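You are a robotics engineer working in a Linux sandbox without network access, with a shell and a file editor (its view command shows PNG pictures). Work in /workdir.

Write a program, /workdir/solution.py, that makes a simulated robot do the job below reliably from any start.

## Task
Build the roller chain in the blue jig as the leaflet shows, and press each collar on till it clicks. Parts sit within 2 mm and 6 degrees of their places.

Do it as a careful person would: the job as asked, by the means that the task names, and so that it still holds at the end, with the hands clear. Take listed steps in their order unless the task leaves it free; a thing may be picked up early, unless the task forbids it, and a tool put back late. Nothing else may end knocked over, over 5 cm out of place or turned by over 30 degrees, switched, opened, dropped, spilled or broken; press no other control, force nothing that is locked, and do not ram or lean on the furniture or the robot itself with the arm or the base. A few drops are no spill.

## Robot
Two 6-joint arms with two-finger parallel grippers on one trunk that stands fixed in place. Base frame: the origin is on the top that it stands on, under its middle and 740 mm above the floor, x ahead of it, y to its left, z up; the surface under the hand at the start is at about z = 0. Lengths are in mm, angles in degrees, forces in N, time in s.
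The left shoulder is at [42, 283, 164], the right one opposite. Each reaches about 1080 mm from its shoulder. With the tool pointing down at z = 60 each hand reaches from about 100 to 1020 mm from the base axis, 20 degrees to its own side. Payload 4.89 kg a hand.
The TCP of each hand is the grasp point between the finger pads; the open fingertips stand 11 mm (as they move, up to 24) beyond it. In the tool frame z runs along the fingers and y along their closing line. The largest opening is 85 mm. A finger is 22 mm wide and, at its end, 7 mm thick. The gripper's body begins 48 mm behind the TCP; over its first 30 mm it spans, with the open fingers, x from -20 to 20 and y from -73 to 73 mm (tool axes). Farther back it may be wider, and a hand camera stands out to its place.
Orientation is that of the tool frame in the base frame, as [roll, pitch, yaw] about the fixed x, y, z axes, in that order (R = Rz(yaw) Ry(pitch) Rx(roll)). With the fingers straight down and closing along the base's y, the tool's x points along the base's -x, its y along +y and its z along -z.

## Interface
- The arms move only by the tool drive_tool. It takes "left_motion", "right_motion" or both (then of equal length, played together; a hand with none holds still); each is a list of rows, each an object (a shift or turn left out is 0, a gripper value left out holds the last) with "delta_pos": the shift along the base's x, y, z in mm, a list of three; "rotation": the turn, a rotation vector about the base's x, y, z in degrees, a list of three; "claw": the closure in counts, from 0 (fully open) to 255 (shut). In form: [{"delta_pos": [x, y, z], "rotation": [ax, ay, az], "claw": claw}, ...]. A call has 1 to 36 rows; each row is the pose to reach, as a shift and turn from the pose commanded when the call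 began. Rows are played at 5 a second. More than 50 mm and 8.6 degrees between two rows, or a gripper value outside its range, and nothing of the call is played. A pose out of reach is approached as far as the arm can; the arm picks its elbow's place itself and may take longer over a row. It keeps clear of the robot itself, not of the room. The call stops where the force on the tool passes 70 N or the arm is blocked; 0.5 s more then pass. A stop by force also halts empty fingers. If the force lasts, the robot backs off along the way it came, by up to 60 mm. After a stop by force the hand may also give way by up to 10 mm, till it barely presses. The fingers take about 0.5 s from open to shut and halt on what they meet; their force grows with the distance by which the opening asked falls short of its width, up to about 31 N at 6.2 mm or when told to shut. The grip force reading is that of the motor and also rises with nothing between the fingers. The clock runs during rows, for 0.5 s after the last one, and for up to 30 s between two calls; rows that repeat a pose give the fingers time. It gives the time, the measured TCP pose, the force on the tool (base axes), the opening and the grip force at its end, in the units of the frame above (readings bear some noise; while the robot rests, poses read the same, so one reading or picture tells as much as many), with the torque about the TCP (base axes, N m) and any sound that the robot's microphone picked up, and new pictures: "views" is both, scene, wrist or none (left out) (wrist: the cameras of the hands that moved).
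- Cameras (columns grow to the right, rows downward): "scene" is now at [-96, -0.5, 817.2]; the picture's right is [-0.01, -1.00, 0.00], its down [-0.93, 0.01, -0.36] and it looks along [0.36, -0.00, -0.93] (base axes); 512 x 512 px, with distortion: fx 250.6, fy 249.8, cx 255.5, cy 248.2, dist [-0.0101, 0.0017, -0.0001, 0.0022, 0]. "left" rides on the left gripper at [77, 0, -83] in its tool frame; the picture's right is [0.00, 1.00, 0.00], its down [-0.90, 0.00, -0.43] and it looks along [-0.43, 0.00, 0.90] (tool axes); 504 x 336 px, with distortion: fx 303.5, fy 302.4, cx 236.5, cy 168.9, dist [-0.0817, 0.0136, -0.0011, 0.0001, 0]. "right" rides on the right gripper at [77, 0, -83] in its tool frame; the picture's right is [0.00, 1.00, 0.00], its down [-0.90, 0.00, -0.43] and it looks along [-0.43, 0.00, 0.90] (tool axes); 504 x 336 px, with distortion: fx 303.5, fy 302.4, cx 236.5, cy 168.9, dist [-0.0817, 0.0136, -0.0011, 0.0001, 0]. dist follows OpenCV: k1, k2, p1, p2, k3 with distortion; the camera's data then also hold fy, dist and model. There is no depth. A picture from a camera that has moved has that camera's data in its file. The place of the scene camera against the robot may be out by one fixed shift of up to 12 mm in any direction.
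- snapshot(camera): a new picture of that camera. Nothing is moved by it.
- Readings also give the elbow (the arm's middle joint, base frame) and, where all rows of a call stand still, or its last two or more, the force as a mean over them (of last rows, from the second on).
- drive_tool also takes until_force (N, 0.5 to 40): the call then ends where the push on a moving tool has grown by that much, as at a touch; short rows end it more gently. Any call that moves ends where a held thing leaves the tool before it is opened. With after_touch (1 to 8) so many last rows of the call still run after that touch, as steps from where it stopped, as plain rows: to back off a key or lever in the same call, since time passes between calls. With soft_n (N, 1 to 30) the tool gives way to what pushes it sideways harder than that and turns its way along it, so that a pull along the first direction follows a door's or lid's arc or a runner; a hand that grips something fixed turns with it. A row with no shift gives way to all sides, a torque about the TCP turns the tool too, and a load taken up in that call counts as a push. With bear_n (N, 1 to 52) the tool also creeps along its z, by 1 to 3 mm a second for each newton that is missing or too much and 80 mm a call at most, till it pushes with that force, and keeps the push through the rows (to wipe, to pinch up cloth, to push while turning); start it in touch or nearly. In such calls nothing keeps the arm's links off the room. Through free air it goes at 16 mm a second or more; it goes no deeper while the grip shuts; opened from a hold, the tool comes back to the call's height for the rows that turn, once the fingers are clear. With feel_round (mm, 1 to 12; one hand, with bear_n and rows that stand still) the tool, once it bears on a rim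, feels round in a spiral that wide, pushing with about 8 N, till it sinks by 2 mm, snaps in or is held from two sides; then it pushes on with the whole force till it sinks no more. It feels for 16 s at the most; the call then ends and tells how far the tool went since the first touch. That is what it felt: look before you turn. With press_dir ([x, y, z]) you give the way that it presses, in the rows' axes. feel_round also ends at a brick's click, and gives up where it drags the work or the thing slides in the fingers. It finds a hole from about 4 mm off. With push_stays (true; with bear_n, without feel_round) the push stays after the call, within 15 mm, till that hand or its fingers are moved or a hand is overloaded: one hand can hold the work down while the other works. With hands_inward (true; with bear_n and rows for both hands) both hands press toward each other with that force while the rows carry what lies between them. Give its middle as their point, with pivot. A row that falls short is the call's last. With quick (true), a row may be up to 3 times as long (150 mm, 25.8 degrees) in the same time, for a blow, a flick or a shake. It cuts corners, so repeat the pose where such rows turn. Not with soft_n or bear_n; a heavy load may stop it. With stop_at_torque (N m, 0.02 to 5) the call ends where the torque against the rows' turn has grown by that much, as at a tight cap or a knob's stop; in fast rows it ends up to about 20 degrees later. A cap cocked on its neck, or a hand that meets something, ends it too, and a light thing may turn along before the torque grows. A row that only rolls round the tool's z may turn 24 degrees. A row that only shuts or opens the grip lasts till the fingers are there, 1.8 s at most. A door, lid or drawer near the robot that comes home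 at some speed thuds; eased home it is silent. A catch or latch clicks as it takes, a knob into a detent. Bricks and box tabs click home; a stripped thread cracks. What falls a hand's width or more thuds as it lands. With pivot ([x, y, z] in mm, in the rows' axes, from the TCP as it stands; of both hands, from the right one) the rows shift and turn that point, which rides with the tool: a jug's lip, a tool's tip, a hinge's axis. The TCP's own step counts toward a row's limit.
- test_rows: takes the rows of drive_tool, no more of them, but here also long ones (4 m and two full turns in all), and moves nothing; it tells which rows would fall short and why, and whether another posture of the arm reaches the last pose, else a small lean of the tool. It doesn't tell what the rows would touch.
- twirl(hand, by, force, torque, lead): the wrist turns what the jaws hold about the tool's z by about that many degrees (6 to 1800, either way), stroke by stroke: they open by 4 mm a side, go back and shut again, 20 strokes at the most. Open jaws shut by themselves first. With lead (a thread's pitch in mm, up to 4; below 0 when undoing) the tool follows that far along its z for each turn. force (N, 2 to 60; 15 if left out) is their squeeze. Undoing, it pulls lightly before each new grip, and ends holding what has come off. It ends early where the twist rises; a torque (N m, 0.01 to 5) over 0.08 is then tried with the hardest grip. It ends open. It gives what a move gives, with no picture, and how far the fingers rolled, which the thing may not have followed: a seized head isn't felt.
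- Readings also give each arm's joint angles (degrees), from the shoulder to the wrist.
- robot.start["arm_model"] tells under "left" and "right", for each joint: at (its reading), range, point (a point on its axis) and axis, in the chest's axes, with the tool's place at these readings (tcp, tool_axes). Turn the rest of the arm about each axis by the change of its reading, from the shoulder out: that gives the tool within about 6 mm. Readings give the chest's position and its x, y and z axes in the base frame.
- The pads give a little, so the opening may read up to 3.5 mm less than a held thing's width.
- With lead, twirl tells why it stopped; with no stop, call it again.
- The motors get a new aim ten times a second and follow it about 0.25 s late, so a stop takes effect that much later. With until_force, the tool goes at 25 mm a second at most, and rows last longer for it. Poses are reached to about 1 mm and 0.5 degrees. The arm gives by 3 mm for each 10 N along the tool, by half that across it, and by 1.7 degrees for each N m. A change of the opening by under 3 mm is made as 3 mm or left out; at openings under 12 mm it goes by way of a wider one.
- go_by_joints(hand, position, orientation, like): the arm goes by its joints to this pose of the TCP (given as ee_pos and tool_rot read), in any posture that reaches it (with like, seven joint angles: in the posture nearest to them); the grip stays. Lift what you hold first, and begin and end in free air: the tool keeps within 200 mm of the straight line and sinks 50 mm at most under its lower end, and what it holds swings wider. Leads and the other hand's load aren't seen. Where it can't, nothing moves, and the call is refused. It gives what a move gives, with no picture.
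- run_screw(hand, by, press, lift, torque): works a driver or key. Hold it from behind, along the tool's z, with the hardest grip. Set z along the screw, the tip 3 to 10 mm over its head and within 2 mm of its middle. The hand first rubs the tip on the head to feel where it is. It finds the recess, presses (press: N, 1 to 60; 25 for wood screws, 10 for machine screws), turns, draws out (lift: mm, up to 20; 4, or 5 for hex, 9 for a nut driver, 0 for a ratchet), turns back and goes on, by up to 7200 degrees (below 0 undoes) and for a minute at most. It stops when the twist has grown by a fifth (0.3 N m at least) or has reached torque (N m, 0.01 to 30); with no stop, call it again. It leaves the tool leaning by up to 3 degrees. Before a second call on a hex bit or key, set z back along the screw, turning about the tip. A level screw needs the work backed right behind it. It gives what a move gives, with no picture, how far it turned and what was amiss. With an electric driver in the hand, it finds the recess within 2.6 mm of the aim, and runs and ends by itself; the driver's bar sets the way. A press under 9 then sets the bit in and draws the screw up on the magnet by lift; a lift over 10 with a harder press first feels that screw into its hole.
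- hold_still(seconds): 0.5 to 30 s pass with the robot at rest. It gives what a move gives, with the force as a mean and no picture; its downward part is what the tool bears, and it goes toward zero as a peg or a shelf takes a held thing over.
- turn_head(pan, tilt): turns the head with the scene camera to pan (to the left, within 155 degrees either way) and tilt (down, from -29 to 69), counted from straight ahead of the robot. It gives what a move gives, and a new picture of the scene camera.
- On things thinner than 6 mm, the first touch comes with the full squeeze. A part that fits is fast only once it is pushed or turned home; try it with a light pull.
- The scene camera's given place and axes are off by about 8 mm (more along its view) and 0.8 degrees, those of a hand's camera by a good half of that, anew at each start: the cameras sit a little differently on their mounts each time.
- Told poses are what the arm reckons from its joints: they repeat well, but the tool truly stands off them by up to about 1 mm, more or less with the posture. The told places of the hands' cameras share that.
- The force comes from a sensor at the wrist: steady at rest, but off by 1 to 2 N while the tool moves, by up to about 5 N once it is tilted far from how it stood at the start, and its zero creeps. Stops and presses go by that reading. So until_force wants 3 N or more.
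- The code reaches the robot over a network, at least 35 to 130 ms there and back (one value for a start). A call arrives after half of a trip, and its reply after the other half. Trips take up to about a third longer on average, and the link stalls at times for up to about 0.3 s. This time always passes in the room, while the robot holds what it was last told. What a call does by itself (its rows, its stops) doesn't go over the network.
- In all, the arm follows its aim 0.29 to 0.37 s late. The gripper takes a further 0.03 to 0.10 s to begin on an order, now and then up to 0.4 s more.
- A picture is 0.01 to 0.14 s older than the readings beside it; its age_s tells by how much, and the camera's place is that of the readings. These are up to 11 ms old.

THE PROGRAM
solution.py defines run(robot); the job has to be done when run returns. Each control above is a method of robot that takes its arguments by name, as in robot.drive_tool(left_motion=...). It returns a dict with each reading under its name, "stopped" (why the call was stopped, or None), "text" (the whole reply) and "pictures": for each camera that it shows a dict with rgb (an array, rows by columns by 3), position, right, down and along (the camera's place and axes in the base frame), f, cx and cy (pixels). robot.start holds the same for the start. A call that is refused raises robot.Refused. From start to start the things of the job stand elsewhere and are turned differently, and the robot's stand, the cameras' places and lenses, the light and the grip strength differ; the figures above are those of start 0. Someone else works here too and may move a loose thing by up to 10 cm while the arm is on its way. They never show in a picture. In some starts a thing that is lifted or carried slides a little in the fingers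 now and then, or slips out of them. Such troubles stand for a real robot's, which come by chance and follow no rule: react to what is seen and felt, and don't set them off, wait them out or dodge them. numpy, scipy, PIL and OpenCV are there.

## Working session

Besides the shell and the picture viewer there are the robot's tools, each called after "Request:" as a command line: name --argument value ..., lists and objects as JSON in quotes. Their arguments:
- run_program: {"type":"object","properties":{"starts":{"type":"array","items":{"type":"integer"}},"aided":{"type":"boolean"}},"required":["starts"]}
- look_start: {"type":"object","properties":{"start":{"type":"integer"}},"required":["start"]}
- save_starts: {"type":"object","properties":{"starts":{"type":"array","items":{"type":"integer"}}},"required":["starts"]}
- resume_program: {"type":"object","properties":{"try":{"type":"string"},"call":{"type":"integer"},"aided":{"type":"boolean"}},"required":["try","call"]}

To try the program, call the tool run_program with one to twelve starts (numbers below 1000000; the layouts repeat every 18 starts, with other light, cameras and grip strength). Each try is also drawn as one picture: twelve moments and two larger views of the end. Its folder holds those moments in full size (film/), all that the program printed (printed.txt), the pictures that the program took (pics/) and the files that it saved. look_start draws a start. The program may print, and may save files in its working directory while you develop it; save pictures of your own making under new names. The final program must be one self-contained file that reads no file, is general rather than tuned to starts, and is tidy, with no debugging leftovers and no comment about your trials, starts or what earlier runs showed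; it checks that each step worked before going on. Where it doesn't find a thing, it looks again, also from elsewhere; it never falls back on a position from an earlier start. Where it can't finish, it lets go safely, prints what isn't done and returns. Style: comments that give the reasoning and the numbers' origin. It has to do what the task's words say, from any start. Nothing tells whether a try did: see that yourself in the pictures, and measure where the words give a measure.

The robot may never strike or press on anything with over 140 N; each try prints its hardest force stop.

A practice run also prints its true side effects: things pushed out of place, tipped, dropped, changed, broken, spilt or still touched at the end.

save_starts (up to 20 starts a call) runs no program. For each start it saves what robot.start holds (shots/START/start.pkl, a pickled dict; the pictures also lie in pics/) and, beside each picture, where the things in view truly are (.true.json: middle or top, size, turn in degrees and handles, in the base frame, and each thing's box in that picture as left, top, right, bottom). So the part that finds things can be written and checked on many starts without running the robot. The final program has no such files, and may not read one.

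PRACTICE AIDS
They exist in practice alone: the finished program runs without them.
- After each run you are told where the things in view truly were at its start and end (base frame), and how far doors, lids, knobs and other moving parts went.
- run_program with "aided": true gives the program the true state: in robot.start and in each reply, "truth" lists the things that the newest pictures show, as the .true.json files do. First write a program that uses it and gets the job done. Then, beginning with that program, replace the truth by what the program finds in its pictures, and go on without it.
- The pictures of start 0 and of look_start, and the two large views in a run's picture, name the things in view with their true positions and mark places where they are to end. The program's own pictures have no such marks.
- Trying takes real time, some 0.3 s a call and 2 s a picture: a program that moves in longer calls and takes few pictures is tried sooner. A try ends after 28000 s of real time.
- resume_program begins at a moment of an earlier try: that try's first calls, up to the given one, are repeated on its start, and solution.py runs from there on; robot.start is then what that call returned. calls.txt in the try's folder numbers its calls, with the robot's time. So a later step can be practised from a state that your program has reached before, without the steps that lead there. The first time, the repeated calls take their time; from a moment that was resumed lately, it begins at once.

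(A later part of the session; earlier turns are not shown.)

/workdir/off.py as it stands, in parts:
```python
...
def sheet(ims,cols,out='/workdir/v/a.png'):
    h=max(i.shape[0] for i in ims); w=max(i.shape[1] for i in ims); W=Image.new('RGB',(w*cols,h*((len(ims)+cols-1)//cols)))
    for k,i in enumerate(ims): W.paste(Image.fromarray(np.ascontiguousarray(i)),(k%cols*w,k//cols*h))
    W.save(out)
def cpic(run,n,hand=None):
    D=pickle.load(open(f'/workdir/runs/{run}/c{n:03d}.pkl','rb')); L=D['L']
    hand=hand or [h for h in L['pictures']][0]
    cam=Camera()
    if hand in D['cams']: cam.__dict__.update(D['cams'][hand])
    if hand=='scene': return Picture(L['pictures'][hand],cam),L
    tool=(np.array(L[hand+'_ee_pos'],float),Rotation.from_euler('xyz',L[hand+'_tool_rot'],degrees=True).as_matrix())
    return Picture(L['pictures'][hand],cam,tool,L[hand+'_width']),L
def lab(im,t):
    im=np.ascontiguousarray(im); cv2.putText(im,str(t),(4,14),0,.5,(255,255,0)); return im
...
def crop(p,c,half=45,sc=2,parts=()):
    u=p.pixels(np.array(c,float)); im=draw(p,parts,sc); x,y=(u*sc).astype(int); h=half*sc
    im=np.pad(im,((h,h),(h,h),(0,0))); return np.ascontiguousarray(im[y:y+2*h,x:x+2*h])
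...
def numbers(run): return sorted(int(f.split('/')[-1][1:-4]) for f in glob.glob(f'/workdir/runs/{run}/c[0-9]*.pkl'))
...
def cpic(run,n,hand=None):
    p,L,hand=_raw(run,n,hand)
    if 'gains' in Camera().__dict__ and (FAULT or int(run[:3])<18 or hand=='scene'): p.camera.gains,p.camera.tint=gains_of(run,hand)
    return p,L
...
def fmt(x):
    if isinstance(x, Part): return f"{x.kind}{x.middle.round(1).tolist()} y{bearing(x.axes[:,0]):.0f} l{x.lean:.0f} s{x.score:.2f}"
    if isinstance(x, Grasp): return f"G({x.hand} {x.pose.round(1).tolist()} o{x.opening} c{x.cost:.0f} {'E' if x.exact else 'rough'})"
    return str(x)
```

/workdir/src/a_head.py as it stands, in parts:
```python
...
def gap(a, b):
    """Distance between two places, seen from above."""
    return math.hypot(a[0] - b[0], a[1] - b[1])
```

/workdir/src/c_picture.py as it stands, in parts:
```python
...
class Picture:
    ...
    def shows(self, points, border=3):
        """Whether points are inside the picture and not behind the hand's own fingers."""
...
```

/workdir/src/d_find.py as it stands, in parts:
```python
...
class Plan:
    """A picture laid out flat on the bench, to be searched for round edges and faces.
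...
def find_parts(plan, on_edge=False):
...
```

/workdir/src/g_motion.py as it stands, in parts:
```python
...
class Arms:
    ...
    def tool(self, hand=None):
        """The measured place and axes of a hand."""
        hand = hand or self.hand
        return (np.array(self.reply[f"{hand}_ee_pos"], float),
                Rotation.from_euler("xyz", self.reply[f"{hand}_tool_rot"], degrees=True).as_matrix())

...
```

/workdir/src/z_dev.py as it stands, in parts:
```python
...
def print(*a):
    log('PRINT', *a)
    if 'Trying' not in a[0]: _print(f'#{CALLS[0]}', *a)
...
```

View /workdir/v/a.png

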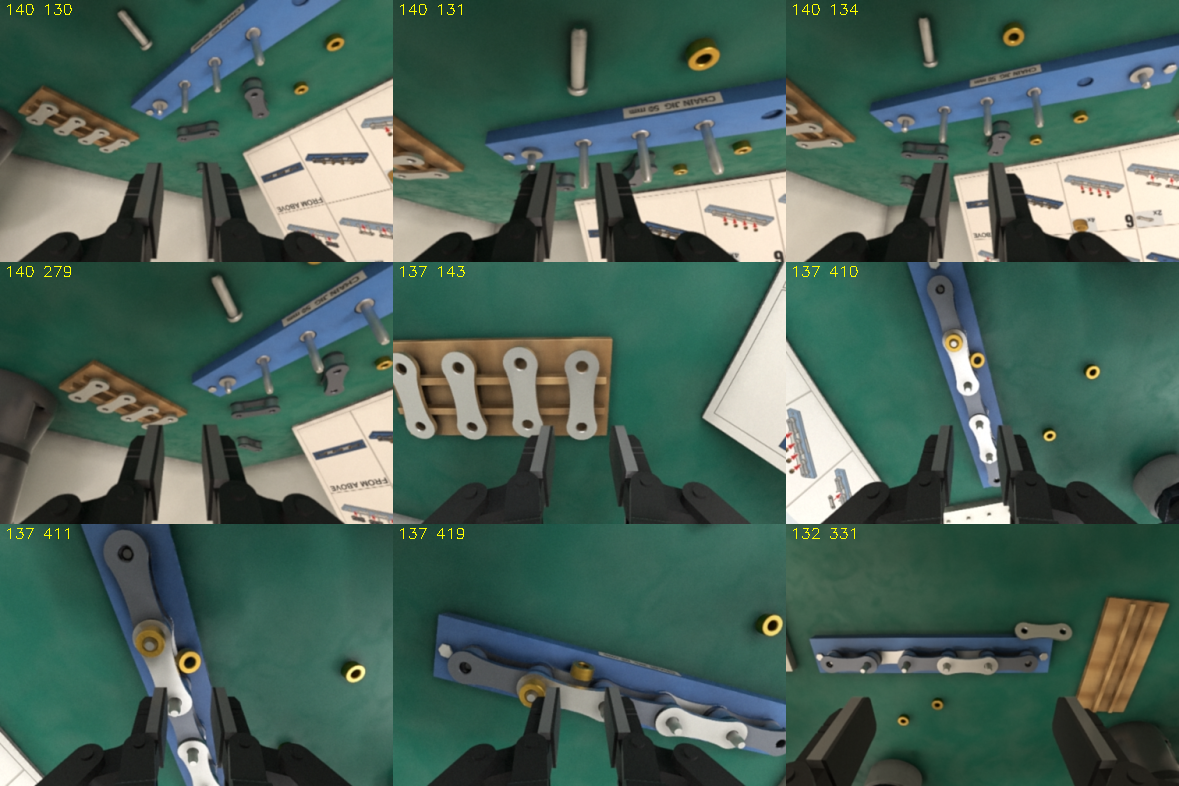

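```bash
cd /workdir && cat > t52.py <<'EOF'
from off import *
run='040_start132'; ims=[]
for n in numbers(run):
    if n<272: continue
    p,L=cpic(run,n)
    for t in L['truth']:
        if t['name']=='outer plate' and gap(t['centre'],(298,-225))<25 and p.shows(np.array([t['centre']],float),20)[0]:
            plan=Plan(p); F=[q for q in find_parts(plan,True) if gap(q.middle,t['centre'])<30]
            print(n,t['centre'],t['yaw'],t['tilt'],p.tool[0].round(),[fmt(q) for q in F])
            if len(ims)<15: ims.append(lab(crop(p,t['centre'],45,3,F),n))
sheet(ims,5)
EOF
python3 t52.py
```

```text
272 [299.0, -210.0, 9.0] -90.0 137 [ 260. -140.  220.] ['pin[296.1, -180.4, 36.2] y0 l0 s0.19', 'pin[297.8, -205.6, 36.2] y-0 l0 s0.26', 'link[300.4, -206.3, 10.1] y-90 l0 s0.49', 'link[298.1, -210.6, 11.9] y94 l90 s0.47']
278 [299.0, -210.0, 9.0] -90.0 137 [190. -12. 220.] ['pin[299.8, -231.1, 5.5] y-14 l95 s0.30', 'plate[298.7, -206.1, 11.9] y85 l90 s0.53']
284 [299.0, -210.0, 9.0] -90.0 137 [ 119. -268.  221.] []
286 [299.0, -210.0, 9.0] -90.0 137 [400. -12. 220.] ['plate[296.4, -211.9, 6.6] y-89 l40 s0.90', 'plate[301.1, -206.7, 14.5] y-90 l43 s0.90', 'plate[310.6, -197.6, 28.0] y-93 l22 s0.75']
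288 [299.0, -210.0, 9.0] -90.0 137 [ 260. -396.  221.] ['pin[302.1, -235.0, 22.1] y-0 l0 s0.27', 'pin[299.9, -216.2, 22.2] y0 l0 s0.27']
289 [299.0, -210.0, 9.0] -90.0 137 [ 190. -268.  220.] ['link[296.0, -212.4, 11.9] y84 l90 s0.52']
291 [299.0, -210.0, 9.0] -90.0 137 [ 460. -332.  220.] []
294 [299.0, -210.0, 9.0] -90.0 137 [ 296. -212.  190.] ['pin[301.9, -236.1, 22.1] y0 l0 s0.28', 'pin[301.9, -184.4, 22.2] y-0 l0 s0.23', 'plate[299.7, -210.0, 8.9] y90 l12 s0.90', 'plate[300.0, -210.0, 9.8] y90 l12 s0.91']
295 [299.0, -210.0, 9.0] -90.0 137 [ 300. -210.   90.] ['plate[299.2, -210.3, 9.0] y-91 l9 s0.85', 'plate[299.8, -210.2, 10.1] y-90 l9 s0.80', 'link[301.9, -210.0, 11.9] y97 l90 s0.30']
301 [298.0, -237.0, 10.0] -91.0 132 [ 330. -204.  221.] ['plate[297.7, -236.5, 8.3] y-90 l8 s0.90', 'plate[298.1, -236.4, 9.4] y-89 l10 s0.90']
302 [298.0, -237.0, 10.0] -91.0 132 [ 400. -205.  220.] ['plate[296.8, -236.7, 9.0] y-88 l19 s0.90', 'plate[299.0, -236.6, 12.5] y88 l15 s0.90', 'plate[305.2, -236.0, 22.0] y82 l15 s0.88']
303 [298.0, -237.0, 10.0] -91.0 132 [ 260. -204.  219.] ['pin[302.0, -211.9, 22.1] y0 l0 s0.45', 'pin[299.0, -263.9, 22.2] y-0 l0 s0.31', 'link[301.8, -238.1, 2.3] y88 l29 s0.72', 'link[303.4, -233.4, 18.7] y87 l14 s0.43', 'link[296.2, -237.1, 11.9] y94 l90 s0.44']
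304 [298.0, -237.0, 10.0] -91.0 132 [ 259. -396.  220.] ['pin[298.1, -255.7, 22.1] y0 l0 s0.23', 'pin[297.6, -224.4, 22.2] y-0 l0 s0.23', 'link[291.1, -239.4, 7.2] y89 l35 s0.78', 'link[300.6, -249.7, 19.0] y88 l15 s0.49', 'link[296.1, -238.1, 11.9] y92 l90 s0.50']
305 [298.0, -237.0, 10.0] -91.0 132 [260. -76. 220.] ['pin[300.2, -209.7, 22.1] y-0 l0 s0.29', 'pin[297.4, -250.2, 22.2] y-0 l0 s0.24', 'link[301.1, -236.9, 4.1] y-93 l17 s0.54', 'link[301.1, -224.3, 24.1] y-89 l0 s0.40', 'link[295.9, -236.5, 11.9] y86 l90 s0.46']
306 [298.0, -237.0, 10.0] -91.0 132 [ 460. -268.  219.] ['plate[296.9, -237.0, 10.1] y-93 l34 s0.94', 'plate[301.2, -237.3, 15.1] y92 l29 s0.94', 'plate[308.0, -238.0, 23.0] y97 l25 s0.92']
308 [298.0, -237.0, 10.0] -91.0 132 [330.  52. 220.] ['pin[299.6, -220.0, 22.2] y0 l0 s0.35']
309 [298.0, -237.0, 10.0] -91.0 132 [260.  52. 220.] ['pin[296.0, -225.6, 5.5] y-8 l95 s0.42']
312 [298.0, -237.0, 10.0] -91.0 132 [ 190. -140.  220.] ['pin[276.3, -229.5, 36.2] y-0 l0 s0.34', 'pin[297.1, -256.2, 5.5] y-6 l95 s0.60', 'plate[290.6, -229.0, 11.9] y93 l90 s0.62']
314 [298.0, -237.0, 10.0] -91.0 132 [ 120. -268.  219.] ['pin[301.8, -251.0, 5.5] y-4 l95 s0.61']
320 [298.0, -237.0, 10.0] -91.0 132 [ 120. -204.  220.] ['pin[299.6, -253.6, 5.5] y3 l95 s0.64']
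322 [298.0, -237.0, 10.0] -91.0 132 [460. -12. 220.] []
326 [298.0, -237.0, 10.0] -91.0 132 [ 260. -268.  220.] ['pin[298.5, -223.5, 22.1] y-0 l0 s0.41', 'pin[297.9, -265.6, 22.2] y-0 l0 s0.35', 'link[301.3, -234.2, -2.9] y88 l29 s0.70', 'link[295.7, -236.9, 11.9] y90 l90 s0.43']
329 [298.0, -237.0, 10.0] -91.0 132 [ 460. -204.  220.] ['plate[294.3, -238.5, 6.4] y-88 l34 s0.93', 'plate[299.9, -236.7, 13.4] y-93 l27 s0.92', 'plate[308.4, -233.7, 24.0] y-97 l21 s0.89']
331 [298.0, -237.0, 10.0] -91.0 132 [ 330. -140.  220.] ['link[300.6, -234.0, 10.2] y-90 l0 s0.60', 'link[305.7, -231.4, 18.0] y-90 l10 s0.64', 'link[301.0, -236.5, 11.9] y89 l90 s0.48']
333 [298.0, -237.0, 10.0] -91.0 132 [ 400. -332.  220.] ['plate[292.4, -234.5, 2.1] y84 l26 s0.91', 'plate[298.0, -237.0, 10.6] y87 l17 s0.83', 'plate[306.6, -241.0, 24.0] y90 l10 s0.76']
336 [298.0, -237.0, 10.0] -91.0 132 [ 190. -332.  220.] ['pin[298.3, -247.1, 5.5] y173 l95 s0.65', 'plate[288.9, -238.6, 11.9] y85 l90 s0.70']
338 [298.0, -237.0, 10.0] -91.0 132 [189. -76. 220.] []
339 [298.0, -237.0, 10.0] -91.0 132 [ 190. -332.  220.] ['pin[294.0, -256.0, 5.5] y-167 l95 s0.29', 'pin[301.9, -216.3, 5.5] y-167 l95 s0.57', 'link[293.8, -235.0, 11.9] y83 l90 s0.40', 'plate[291.2, -243.0, 11.9] y96 l90 s0.73']
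340 [298.0, -237.0, 10.0] -91.0 132 [ 460. -332.  219.] ['plate[294.5, -229.9, -3.1] y86 l7 s0.65', 'plate[299.0, -238.9, 12.8] y88 l14 s0.65', 'plate[306.9, -248.5, 32.1] y87 l0 s0.49', 'link[299.9, -236.8, 11.9] y96 l90 s0.43']
344 [298.0, -237.0, 10.0] -91.0 132 [ 120. -204.  220.] ['pin[302.1, -252.8, 5.5] y-4 l95 s0.67']
352 [298.0, -237.0, 10.0] -91.0 132 [ 260. -268.  220.] ['pin[300.2, -211.5, 22.1] y0 l0 s0.52', 'pin[298.8, -265.1, 22.1] y-0 l0 s0.45', 'pin[297.5, -207.6, 36.2] y0 l0 s0.23', 'link[301.4, -237.0, 1.3] y89 l29 s0.80', 'link[300.9, -234.5, 13.1] y87 l16 s0.60', 'link[295.9, -236.3, 11.9] y89 l90 s0.45']
354 [298.0, -237.0, 10.0] -91.0 132 [ 330. -460.  220.] []
356 [298.0, -237.0, 10.0] -91.0 132 [190.  53. 220.] ['pin[300.5, -216.4, 22.1] y-0 l0 s0.16', 'pin[296.5, -261.7, 5.5] y-6 l95 s0.73', 'pin[296.2, -227.8, 5.5] y168 l95 s0.59', 'plate[290.4, -228.3, 11.9] y93 l90 s0.68']
358 [298.0, -237.0, 10.0] -91.0 132 [ 330. -460.  220.] ['pin[298.1, -252.9, 22.2] y-0 l0 s0.27', 'link[291.7, -242.8, 9.8] y89 l35 s0.84']
359 [298.0, -237.0, 10.0] -91.0 132 [ 330. -396.  220.] ['pin[298.3, -253.2, 22.2] y-0 l0 s0.25', 'link[293.5, -241.1, 8.1] y92 l24 s0.66', 'link[294.8, -251.3, 20.8] y93 l23 s0.59']
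365 [298.0, -237.0, 10.0] -91.0 132 [ 120. -204.  219.] ['pin[299.4, -254.4, 5.5] y-3 l95 s0.65', 'plate[289.5, -234.9, 11.9] y87 l90 s0.69']
```

View /workdir/v/a.png

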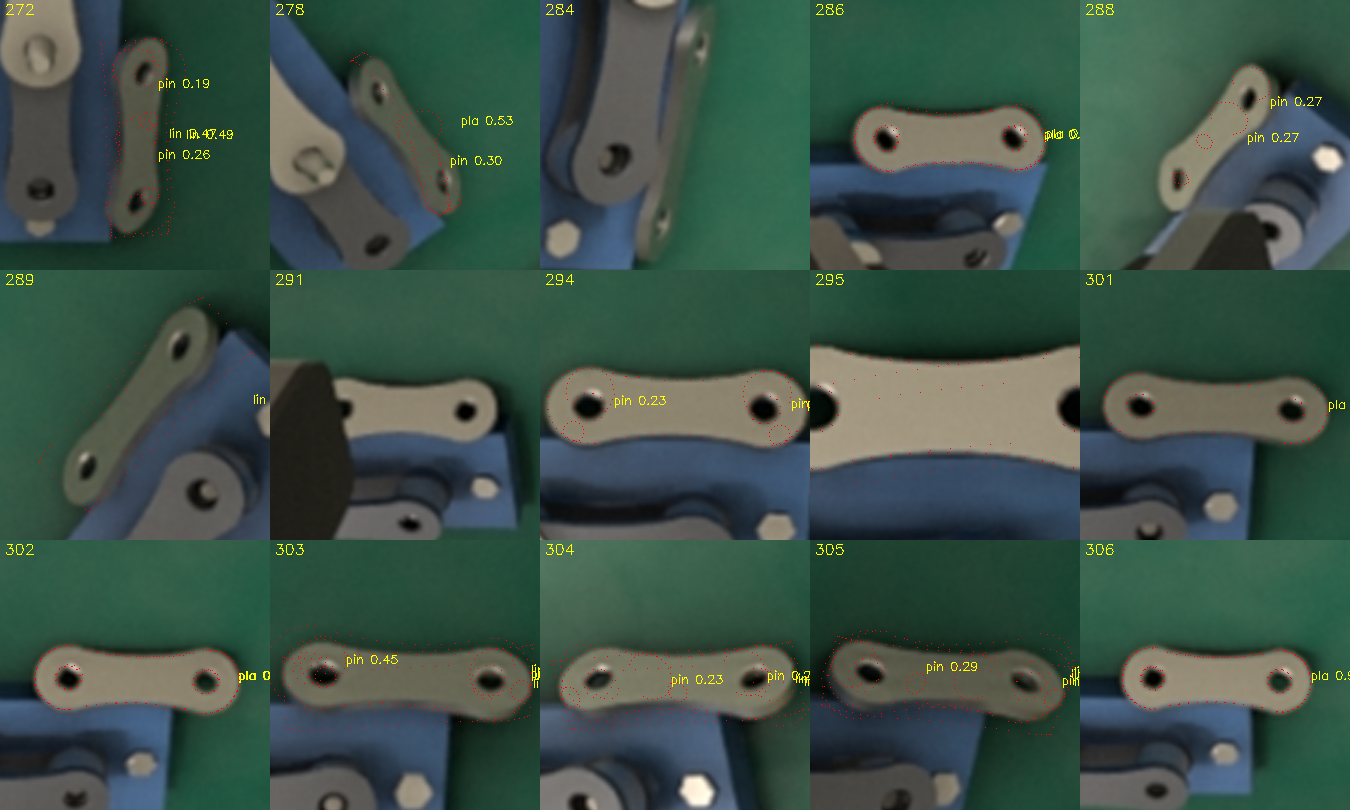

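```bash
cd /workdir && cp -r src src_bak7 && wc -l src/*.py && cat mk.sh && cat ed.py && cat src/a_head.py
```

```text
    72 src/a_head.py
   155 src/b_shapes.py
   238 src/c_picture.py
    68 src/collect.py
   271 src/d_find.py
   122 src/e_arm.py
   269 src/f_bench.py
   186 src/g_motion.py
   164 src/h_grasp.py
   542 src/i_job.py
    84 src/z_dev.py
  2171 total
#!/bin/bash
# mk.sh [final | drop probability]
cd /workdir
if [ "$1" = final ]; then cat $(ls src/[a-y]_*.py) > solution.py; else cat src/[a-z]_*.py > solution.py; echo "DROP = ${1:-0.0}" >> solution.py; fi
python3 -m py_compile solution.py && wc -l solution.py
def sub(f,old,new):
    f='/workdir/src/'+f; s=open(f).read(); assert s.count(old)==1,(f,old,s.count(old)); open(f,'w').write(s.replace(old,new))
def cut(f,a,b,new):
    f='/workdir/src/'+f; s=open(f).read(); assert s.count(a)==1,(f,a,s.count(a)); i=s.index(a); j=s.index(b,i) if b else len(s); open(f,'w').write(s[:i]+new+s[j:])
"""Builds the roller chain of the leaflet in the blue jig.

The leaflet's steps: four pins head down into the pockets, two outer plates over pins 1-2 and 3-4,
three roller links (post to pin 1, pins 2-3, pin 4 to post), two more outer plates, four collars.

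The holes forgive about 2 mm, while a hand camera's told place is 5 mm out. So each hand first
calibrates its camera on the jig. Parts are then found by their flat top faces (their sides only
mirror the mat), measured again close up, measured in the fingers, set down by feel and checked.
Lengths are in mm, angles in degrees, forces in N.
"""
import math
from collections import Counter
from contextlib import suppress
from copy import copy
from dataclasses import dataclass, replace
from functools import cache, cached_property
from itertools import combinations, pairwise, product

import cv2
import numpy as np
from scipy import ndimage
from scipy.linalg import null_space
from scipy.sparse.csgraph import dijkstra
from scipy.spatial.transform import Rotation

# Sizes, measured with the calibrated hand cameras; the pitch is on the jig's label.
PITCH = 50.0
JIG_HALF = (160.2, 26.0)
JIG_TOP = 14.0
POCKET_RADIUS, POCKET_FLOOR = 7.55, 10.2
POST_X, WASHER_RADIUS, POST_TOP = 125.0, 10.0, 32.4
HEAD_RADIUS, HEAD_TOP, SHANK_RADIUS, TIP_RADIUS = 7.0, 3.6, 4.0, 2.6
EYE_RADIUS, HOLE_RADIUS, WAIST = 12.0, 4.55, 8.65
LENGTH = PITCH + 2 * EYE_RADIUS
COLLAR_RADIUS, BORE_RADIUS = 8.5, 4.4
HEIGHT = {"pin": 44.3, "plate": 4.3, "link": 20.3, "collar": 9.0}
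ROUND = ("pin", "collar")
POCKETS = (-75.0, -25.0, 25.0, 75.0)
# The plates lie across the two rails of a wooden rest. A white board and a red fence stand about too.
REST_HALF, REST_BASE, REST_TOP = (88.0, 42.0), 8.0, 16.0
RAIL_HALF, RAIL_Y = (84.0, 3.0), 13.0
BOARD_HALF, BOARD_TOP = (75.0, 42.0), 12.0
FENCE_TOP = 42.0

UP = np.array([0.0, 0.0, 1.0])


def turn(axis, degrees):
    return Rotation.from_rotvec(np.radians(degrees) * np.asarray(axis, float)).as_matrix()


def heading(degrees):
    return np.array([math.cos(math.radians(degrees)), math.sin(math.radians(degrees)), 0.0])


def bearing(vector):
    return math.degrees(math.atan2(vector[1], vector[0]))


def wrap(angle, period=360.0):
    return (angle + period / 2) % period - period / 2


def ramp(values, zero, one):
    return np.clip((values - zero) / (one - zero), 0.0, 1.0)


def gap(a, b):
    """Distance between two places, seen from above."""
    return math.hypot(a[0] - b[0], a[1] - b[1])
```

```bash
cd /workdir && cat src/b_shapes.py src/c_picture.py
```

```text
# ---------------------------------------------------------------------------------------------
# Shapes. An outline is an array of edge points, each with its tangent: shape (n, 2, 3).
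# ---------------------------------------------------------------------------------------------

def arc(x, z, radius, count, start=0.0, span=360.0):
    angles = np.radians(start + span * (np.arange(count) + 0.5) / count)
    cos, sin, flat = np.cos(angles), np.sin(angles), np.zeros(count)
    return np.stack([np.c_[x + radius * cos, radius * sin, flat + z], np.c_[-sin, cos, flat]], axis=1)


def segment(a, b, count):
    a, b = np.array(a, float), np.array(b, float)
    points = a + (b - a) * (np.arange(count)[:, None] + 0.5) / count
    return np.stack([points, np.tile((b - a) / np.linalg.norm(b - a), (count, 1))], axis=1)


def placed(outline, origin, axes):
    result = outline @ axes.T
    result[:, 0] += origin
    return result


def plate_contour():
    """Round an outer plate or a roller link, anticlockwise: two eyes, and a waist that bows in by 1.8 mm."""
    x = np.linspace(18, -18, 11)
    bow = 1.8 / 18 ** 2
    waist = np.stack([np.c_[x, WAIST + bow * x * x, 0 * x], np.c_[0 * x - 1, -2 * bow * x, 0 * x]], axis=1)
    half = np.concatenate([arc(PITCH / 2, 0, EYE_RADIUS, 20, -100, 200), waist])
    return np.concatenate([half, half * (-1, -1, 1)])


def raised(outline, z):
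    return placed(outline, z * UP, np.eye(3))


def frame_at(values):
    """The place and axes of what stands on the bench at x, y and yaw."""
    return np.array([values[0], values[1], 0.0]), turn(UP, values[2])


def corners(half, z):
    return np.array([(-1, -1, 1), (1, -1, 1), (1, 1, 1), (-1, 1, 1)]) * (*half, z)


def rectangle(half, z, inset=0.0):
    ends = corners(np.subtract(half, inset), z)
    return np.concatenate([segment(ends[k - 1], ends[k], 60 if k % 2 else 14) for k in range(4)])


# A part's frame has its origin in the middle of its underside, z up and x along its length.
CONTOUR = {"plate": plate_contour(), "link": plate_contour(), "collar": arc(0, 0, COLLAR_RADIUS, 32)}
HOLES = {kind: [arc(x, 0, HOLE_RADIUS, 12) for x in (-PITCH / 2, PITCH / 2)] for kind in ("plate", "link")}
HOLES["collar"] = [arc(0, 0, BORE_RADIUS, 12)]
OUTLINE = {kind: raised(np.concatenate([CONTOUR[kind], *HOLES[kind]]), HEIGHT[kind]) for kind in CONTOUR}
OUTLINE["pin"] = np.concatenate([arc(0, HEAD_TOP, HEAD_RADIUS, 28), arc(0, HEIGHT["pin"], TIP_RADIUS, 16)])
# Points on a part's upper face, clear of its edges, and the colour that they show.
FACE = {"pin": arc(0, HEAD_TOP, 5.6, 24)[:, 0], "collar": arc(0, HEIGHT["collar"], 6.5, 24)[:, 0],
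        **{kind: np.linspace((-15, 0, HEIGHT[kind]), (15, 0, HEIGHT[kind]), 12) for kind in ("plate", "link")}}
COLOUR = {kind: "brass" if kind == "collar" else "grey" for kind in HEIGHT}
# Rims, as x, z and radius, whose hulls make up the whole part.
PIECES = {kind: [np.concatenate([arc(*rim, 24)[:, 0] for rim in piece]) for piece in pieces] for kind, pieces in {
    "pin": [[(0, 0, HEAD_RADIUS), (0, HEAD_TOP, HEAD_RADIUS)],
            [(0, HEAD_TOP, SHANK_RADIUS), (0, 41, SHANK_RADIUS), (0, HEIGHT["pin"], TIP_RADIUS)]],
    "plate": [product((-PITCH / 2, PITCH / 2), (0, HEIGHT["plate"]), [EYE_RADIUS])],
    "link": [product((-PITCH / 2, PITCH / 2), (0, HEIGHT["link"]), [EYE_RADIUS])],
    "collar": [[(0, 0, COLLAR_RADIUS), (0, HEIGHT["collar"], COLLAR_RADIUS)]]}.items()}
JIG_RIM = rectangle(JIG_HALF, JIG_TOP)
JIG_MARKS = np.concatenate([arc(x, JIG_TOP, POCKET_RADIUS, 20) for x in POCKETS]
                           + [arc(x, JIG_TOP + HEIGHT["plate"], WASHER_RADIUS, 24) for x in (-POST_X, POST_X)])
# Points whose hulls make up the jig: the bar, then its washers, posts and bolts.
JIG_SOLIDS = [corners(JIG_HALF, JIG_TOP)] + [
    arc(side * x, z, radius, 12)[:, 0] for side in (1, -1) for x, z, radius in (
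        (POST_X, JIG_TOP + HEIGHT["plate"], WASHER_RADIUS), (POST_X, POST_TOP, SHANK_RADIUS), (150, 18.0, 6.5))]
REST_SOLIDS = [corners(REST_HALF, REST_BASE)] + [corners(RAIL_HALF, REST_TOP) + (0, y, 0) for y in (-RAIL_Y, RAIL_Y)]
BOARD_SOLIDS = [corners(BOARD_HALF, BOARD_TOP)]


@dataclass(eq=False)
class Part:
    kind: str
    origin: np.ndarray
    axes: np.ndarray
    score: float = 1.0

    @property
    def middle(self):
        return self.origin + self.axes[:, 2] * HEIGHT[self.kind] / 2

    @property
    def lean(self):
        return math.degrees(math.atan2(gap(self.axes[:, 2], UP), self.axes[2, 2]))

    @property
    def lying(self):
        return self.lean > 50

    @property
    def top(self):
        return self.origin + self.axes[:, 2] * HEIGHT[self.kind]

    @property
    def body(self):
        """Points whose hull is the part."""
        return self.origin + np.concatenate(PIECES[self.kind]) @ self.axes.T

    @property
    def floor(self):
        return float(self.body[:, 2].min())

    def meets(self, points, margin):
        """Whether any of the points is within that margin of the box round the part."""
        local, body = (points - self.origin) @ self.axes, np.concatenate(PIECES[self.kind])
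        return bool(((local > body.min(0) - margin) & (local < body.max(0) + margin)).all(1).any())

    def moved(self, shift, rotation=(0, 0, 0)):
        """The part shifted, and turned about its middle by a rotation vector."""
        axes = turn(rotation, 1.0) @ self.axes
        return replace(self, origin=self.middle + shift - axes[:, 2] * HEIGHT[self.kind] / 2, axes=axes)

    def out_of(self, origin, axes):
        """The part, given in a frame, in that frame's parent."""
        return replace(self, origin=origin + axes @ self.origin, axes=axes @ self.axes)

    def into(self, origin, axes):
        return replace(self, origin=(self.origin - origin) @ axes, axes=axes.T @ self.axes)


def resting(kind, place, yaw=0.0, lying=False):
    """A part at rest with its middle over a place on its floor. A lying pin slopes from head to tip."""
    slope = math.degrees(math.atan((HEAD_RADIUS - SHANK_RADIUS) / (41 - HEAD_TOP))) if kind == "pin" else 0
    part = Part(kind, np.zeros(3), turn(UP, yaw) @ turn((1, 0, 0), 90 + slope if lying else 0))
    return part.moved(place - np.r_[part.middle[:2], part.floor])


def settled(part):
    """The part as it comes to rest when it is let go just over the mat."""
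    yaw = bearing(part.axes[:, 2]) + 90 if part.lying else bearing(part.axes[:, 0])
    return resting(part.kind, part.middle * (1, 1, 0), yaw, part.lying)


def tip_reach(opening):
    """How far the fingertips stand beyond the TCP; found by touching the bench at these openings."""
    return float(np.interp(opening, (18, 32, 52, 68, 85), (24.3, 23.3, 20.5, 16.6, 10.8)))


def finger_boxes(opening):
    """Boxes round one finger in the tool frame, as (half width in x, y from, y to, z from, z to).

    They are the pad, its carrier and the linkage, which reaches the told 73 mm when open.
    """
    tip, inner = tip_reach(opening), opening / 2
    return [(11, inner, inner + 7.5, tip - 38, tip), (11, inner + 5, inner + 15, tip - 38, tip - 6),
            (16, inner + 3, inner + 33, tip - 60, tip - 37), (20, inner + 3, 73, -80, tip - 56)]


# ---------------------------------------------------------------------------------------------
# Pictures, and fitting outlines to their edges
# ---------------------------------------------------------------------------------------------

# Where a hand camera is told to sit in the tool frame, and its right, down and along there.
CAMERA_PLACE = np.array([77.0, 0.0, -83.0])
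CAMERA_AXES = np.array([[0.0, 1.0, 0.0], [-0.9026, 0.0, -0.4305], [-0.4305, 0.0, 0.9026]])


def chroma_of(rgb):
    """Log ratios red/green and blue/green, which don't depend on how bright the light is."""
    logs = np.log(rgb + 6)
    return logs[..., ::2] - logs[..., 1:2]


class Camera:
    """What is learnt of a camera: its mounting error, its channels' gains and its remaining tint to red."""

    def __init__(self):
        self.shift, self.rotation, self.gains, self.tint = np.zeros(3), np.eye(3), np.ones(3, np.float32), 0.0

    def set_error(self, error):
        self.shift, self.rotation = np.array(error[:3]), turn(error[3:], 1.0)


class Picture:
    def __init__(self, data, camera, tool=None, opening=85.0):
        """tool is the (place, axes) of the hand that carries the camera, if one does."""
        self.data, self.camera, self.tool, self.opening = data, camera, tool, opening
        self.told_axes = np.array([data["right"], data["down"], data["along"]], float)
        self.raw = cv2.GaussianBlur(data["rgb"].astype(np.float32), (0, 0), 0.6)

    @property
    def eye(self):
        return self.data["position"] + self.camera.shift @ self.told_axes

    @property
    def axes(self):
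        return self.camera.rotation @ self.told_axes

    def foreseen(self, tool, opening):
        """The same hand camera at another (place, axes) of its hand, to tell what it would show."""
        view = copy(self)
        view.data = {**self.data, "position": tool[0] + tool[1] @ CAMERA_PLACE}
        view.told_axes, view.tool, view.opening = CAMERA_AXES @ tool[1].T, tool, opening
        return view

    def pixels(self, points):
        """Projects points with OpenCV's lens model; those far outside the view get -1000."""
        local = (points - self.eye) @ self.axes.T
        depth = np.maximum(local[..., 2], 1e-3)
        x, y = local[..., 0] / depth, local[..., 1] / depth
        k1, k2, p1, p2, k3 = self.data["dist"]
        r2 = x * x + y * y
        radial = 1 + r2 * (k1 + r2 * (k2 + r2 * k3))
        column = self.data["f"] * (x * radial + 2 * p1 * x * y + p2 * (r2 + 2 * x * x)) + self.data["cx"]
        row = self.data["fy"] * (y * radial + p1 * (r2 + 2 * y * y) + 2 * p2 * x * y) + self.data["cy"]
        return np.where(r2[..., None] < 4, np.stack([column, row], -1), -1000.0)

    def shows(self, points, border=3):
        """Whether points are inside the picture and not behind the hand's own fingers."""
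        pixels = self.pixels(points)
        rows, columns = self.raw.shape[:2]
        shown = ((pixels >= border) & (pixels < (columns - border, rows - border))).all(-1)
        if self.tool is not None:
            place, axes = self.tool
            eye, rays = (self.eye - place) @ axes, (points - self.eye) @ axes + 1e-9
            for half, y0, y1, z0, z1 in finger_boxes(self.opening):
                for side in (1, -1):
                    a = ((-half, side * y0, z0) - eye) / rays
                    b = ((half, side * y1, z1) - eye) / rays
                    enters, leaves = np.minimum(a, b).max(-1), np.maximum(a, b).min(-1)
                    shown &= (enters > leaves) | (enters > 0.99)
        return shown

    def sample(self, image, pixels, mode=cv2.INTER_LINEAR):
        return cv2.remap(image, pixels.astype(np.float32), None, mode, borderMode=cv2.BORDER_REPLICATE)

    def at(self, image, points):
        return self.sample(image, self.pixels(points)[None])[0]

    @cached_property
    def clipped(self):
        return ramp(self.raw, 225, 250)

    @cached_property
    def smooth(self):
        """The picture in balance. A clipped channel is raised to the brightest one, so that white stays white."""
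        balanced = self.raw * self.camera.gains
        return balanced + self.clipped * (balanced.max(2, keepdims=True) - balanced)

    @cached_property
    def chroma(self):
        return chroma_of(self.smooth)

    @cached_property
    def mat_brightness(self):
        return float(np.average(self.smooth[..., 1], weights=self.colour("mat") + 1e-6))

    def colour(self, name):
        """How much each pixel, from 0 to 1, has that colour.

        Measured chromas: mat (-0.69, -0.2), up to (-0.35, -0.15) in glare; jig (-0.35, 0.31);
        steel and white things (0, -0.05); wood (0.23, -0.39); brass (0.2, -0.75); fence (0.5, -0.1).
        """
        red, blue = self.chroma[..., 0] - self.camera.tint, self.chroma[..., 1]
        if name == "mat":
            return ramp(red, -0.2, -0.32) * ramp(blue, 0.06, -0.02) * ramp(blue, -0.55, -0.4)
        if name == "blue":
            return ramp(blue, 0.08, 0.2) * ramp(red, -0.05, -0.15)
        if name == "grey":
            return ramp(red, -0.42, -0.14) * ramp(red, 0.2, 0.1) * ramp(blue, 0.2, 0.1) * ramp(blue, -0.32, -0.2)
        if name == "white":
            return self.colour("grey") * ramp(self.smooth[..., 1] / self.mat_brightness, 1.0, 1.6)
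        if name == "brass":
            # Where it glints, the red and green channels clip and the blue ratio shrinks.
            blue = blue - 0.3 * self.clipped[..., 0] * (1 - self.clipped[..., 2])
            return ramp(blue, -0.42, -0.6) * ramp(red, -0.2, -0.02) * ramp(self.smooth[..., 0], 28, 48)
        if name == "wood":
            return ramp(red, 0.08, 0.16) * ramp(blue, -0.18, -0.28) * ramp(blue, -0.65, -0.55)
        return ramp(red, 0.22, 0.32) * ramp(blue, -0.28, -0.2)

    def patches(self, name):
        """A colour as a picture whose edges can be fitted."""
        return cv2.GaussianBlur(100 * self.colour(name), (0, 0), 0.8)

    def edges(self, outline, reach, image=None):
        """Looks across an outline, up to reach pixels, for the strongest change of colour.

        Gives the edge pixels, the outline's normals there and the edges' strengths (0 if unseen).
        """
        image = self.smooth if image is None else image
        pixels = self.pixels(outline[:, 0])
        along = self.pixels(outline[:, 0] + 0.1 * outline[:, 1]) - pixels
        along /= np.linalg.norm(along, axis=1, keepdims=True) + 1e-9
        normals = along[:, ::-1] * (1, -1)
        steps = np.arange(-reach - 0.5, reach + 0.51, 0.25)
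        line = pixels[:, None] + normals[:, None] * steps[None, :, None]
        profile = sum(self.sample(image, line + k * along[:, None], cv2.INTER_CUBIC) for k in (-0.7, 0, 0.7)) / 3
        slope = np.linalg.norm(np.atleast_3d(profile[:, 4:] - profile[:, :-4]), axis=2)
        before, here, after, steps = slope[:, :-2], slope[:, 1:-1], slope[:, 2:], steps[3:-3]
        peaks = np.where((here >= before) & (here > after), here, 0)
        best = np.arange(len(outline)), np.argmax(peaks * np.exp(-0.7 * (steps / reach) ** 2), axis=1)
        curve = np.minimum(before[best] - 2 * here[best] + after[best], -1e-6)
        offsets = steps[best[1]] + 0.25 * np.clip(0.5 * (before[best] - after[best]) / curve, -1, 1)
        return pixels + normals * offsets[:, None], normals, peaks[best] * self.shows(outline[:, 0])

    def support(self, outline, image=None):
        """The share of an outline's shown points that have an edge within a pixel; 1.5 for blurred patches."""
        found, _, strength = self.edges(outline, 2.5 if image is None else 3.5, image)
        miss = np.linalg.norm(found - self.pixels(outline[:, 0]), axis=1) / (1 if image is None else 1.5)
        shown = self.shows(outline[:, 0]).sum()
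        return float((ramp(strength, 3, 9) * ramp(miss, 1.4, 0.7)).sum() / max(shown, len(outline) / 2))


def fit(pictures, outline_of, start, spread, reaches, images=None):
    """Moves the parameters of outline_of(parameters) until it lies on the pictures' edges.

    spread says how far each parameter may be expected to stray from its start. Edges are sought
    anew in each round, with shorter reach; the Cauchy loss disregards those of other things.
    """
    start = np.array(start, float)
    values = start.copy()
    for reach in reaches:
        outline = outline_of(values)
        found = [picture.edges(outline, reach, image)
                 for picture, image in zip(pictures, images or [None] * len(pictures))]
        weights = [ramp(strength, 3, 12) for _, _, strength in found]
        scale = max(0.4, reach / 5)
        for _ in range(4):
            def misses(trial):
                points = outline_of(trial)[:, 0]
                return np.concatenate([((picture.pixels(points) - pixels) * normals).sum(1)
                                       for picture, (pixels, normals, _) in zip(pictures, found)])
            miss = misses(values)
            slopes = np.stack([(misses(values + 0.01 * step) - miss) / 0.01 for step in np.eye(len(values))], 1)
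            weight = np.concatenate(weights) / (scale ** 2 + miss ** 2)
            prior = 1 / np.square(spread)
            values -= np.linalg.solve(slopes.T @ (slopes * weight[:, None]) + np.diag(prior),
                                      slopes.T @ (weight * miss) + prior * (values - start))
    outline_of(values)
    return values


def fit_part(pictures, part, spread, reaches=(3, 2, 1.5), axes=np.eye(3)):
    """The part where the pictures show it; spread is for its shift and its turn along axes."""
    def trial(values):
        return part.moved(axes @ values[:3], axes @ values[3:])

    def outline_of(values):
        moved = trial(values)
        return placed(outline, moved.origin, moved.axes)

    def hues(picture):
        """A round side shows stripes of light that are stronger than its edges, but all of one hue."""
        patches = picture.patches(COLOUR[part.kind])
        return patches if part.kind in ROUND else np.dstack([picture.smooth, patches])

    images = [hues(picture) if part.lying else None for picture in pictures]
    outline = seen_outline(pictures[-1], part)
    found = trial(fit(pictures, outline_of, np.zeros(6), np.maximum(spread, 1e-3), reaches, images))
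    found.score = min(picture.support(placed(seen_outline(picture, found), found.origin, found.axes), image)
                      for picture, image in zip(pictures, images))
    return found


def seen_outline(picture, part):
    """The edges to look for, in the part's frame: those of its top face, unless it lies on its side."""
    eye = (picture.eye - part.origin) @ part.axes
    if part.kind == "pin":
        return pin_outline(eye, part.lying)
    if not part.lying:
        return OUTLINE[part.kind]
    # The faces now stand upright and mirror the mat, which leaves the near half of the curved side.
    contour, height, thick = CONTOUR[part.kind], HEIGHT[part.kind], HEIGHT["plate"]
    near = contour[(np.cross(contour[:, 1], UP) * (eye - contour[:, 0])).sum(1) > 0.1 * np.linalg.norm(eye)]
    across = contour[:, 0] @ np.cross(UP, eye)
    ends = [segment(end, end + height * UP, 6) for end in contour[[across.argmin(), across.argmax()], 0]]
    window = [raised(near[abs(near[:, 0, 0]) < 14], z) for z in (thick, height - thick) if part.kind == "link"]
    return np.concatenate([near, raised(near, height), *ends, *window])


def pin_outline(eye, lying):
    """A lying pin shows its silhouette, a standing one its tip and what the shank leaves of its head."""
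    def shadow(points):
        rays = points - eye
        return (rays @ null_space(eye[None]) * (eye @ eye) / (rays @ eye)[:, None]).astype(np.float32)

    hulls = [piece[cv2.convexHull(shadow(piece), returnPoints=False)[:, 0]] for piece in PIECES["pin"]]
    outline = OUTLINE["pin"]
    if lying:
        outline = np.concatenate([segment(a, b, math.ceil(np.linalg.norm(b - a) / 2))
                                  for hull in hulls for a, b in zip(hull, np.roll(hull, 1, axis=0))])
    depths = np.array([[cv2.pointPolygonTest(flat, point, True) for point in shadow(outline[:, 0]).tolist()]
                       for flat in map(shadow, hulls)])
    return outline[depths.max(0) < 0.3 if lying else (outline[:, 0, 2] > HEAD_TOP) | (depths[1] < -0.6)]
```

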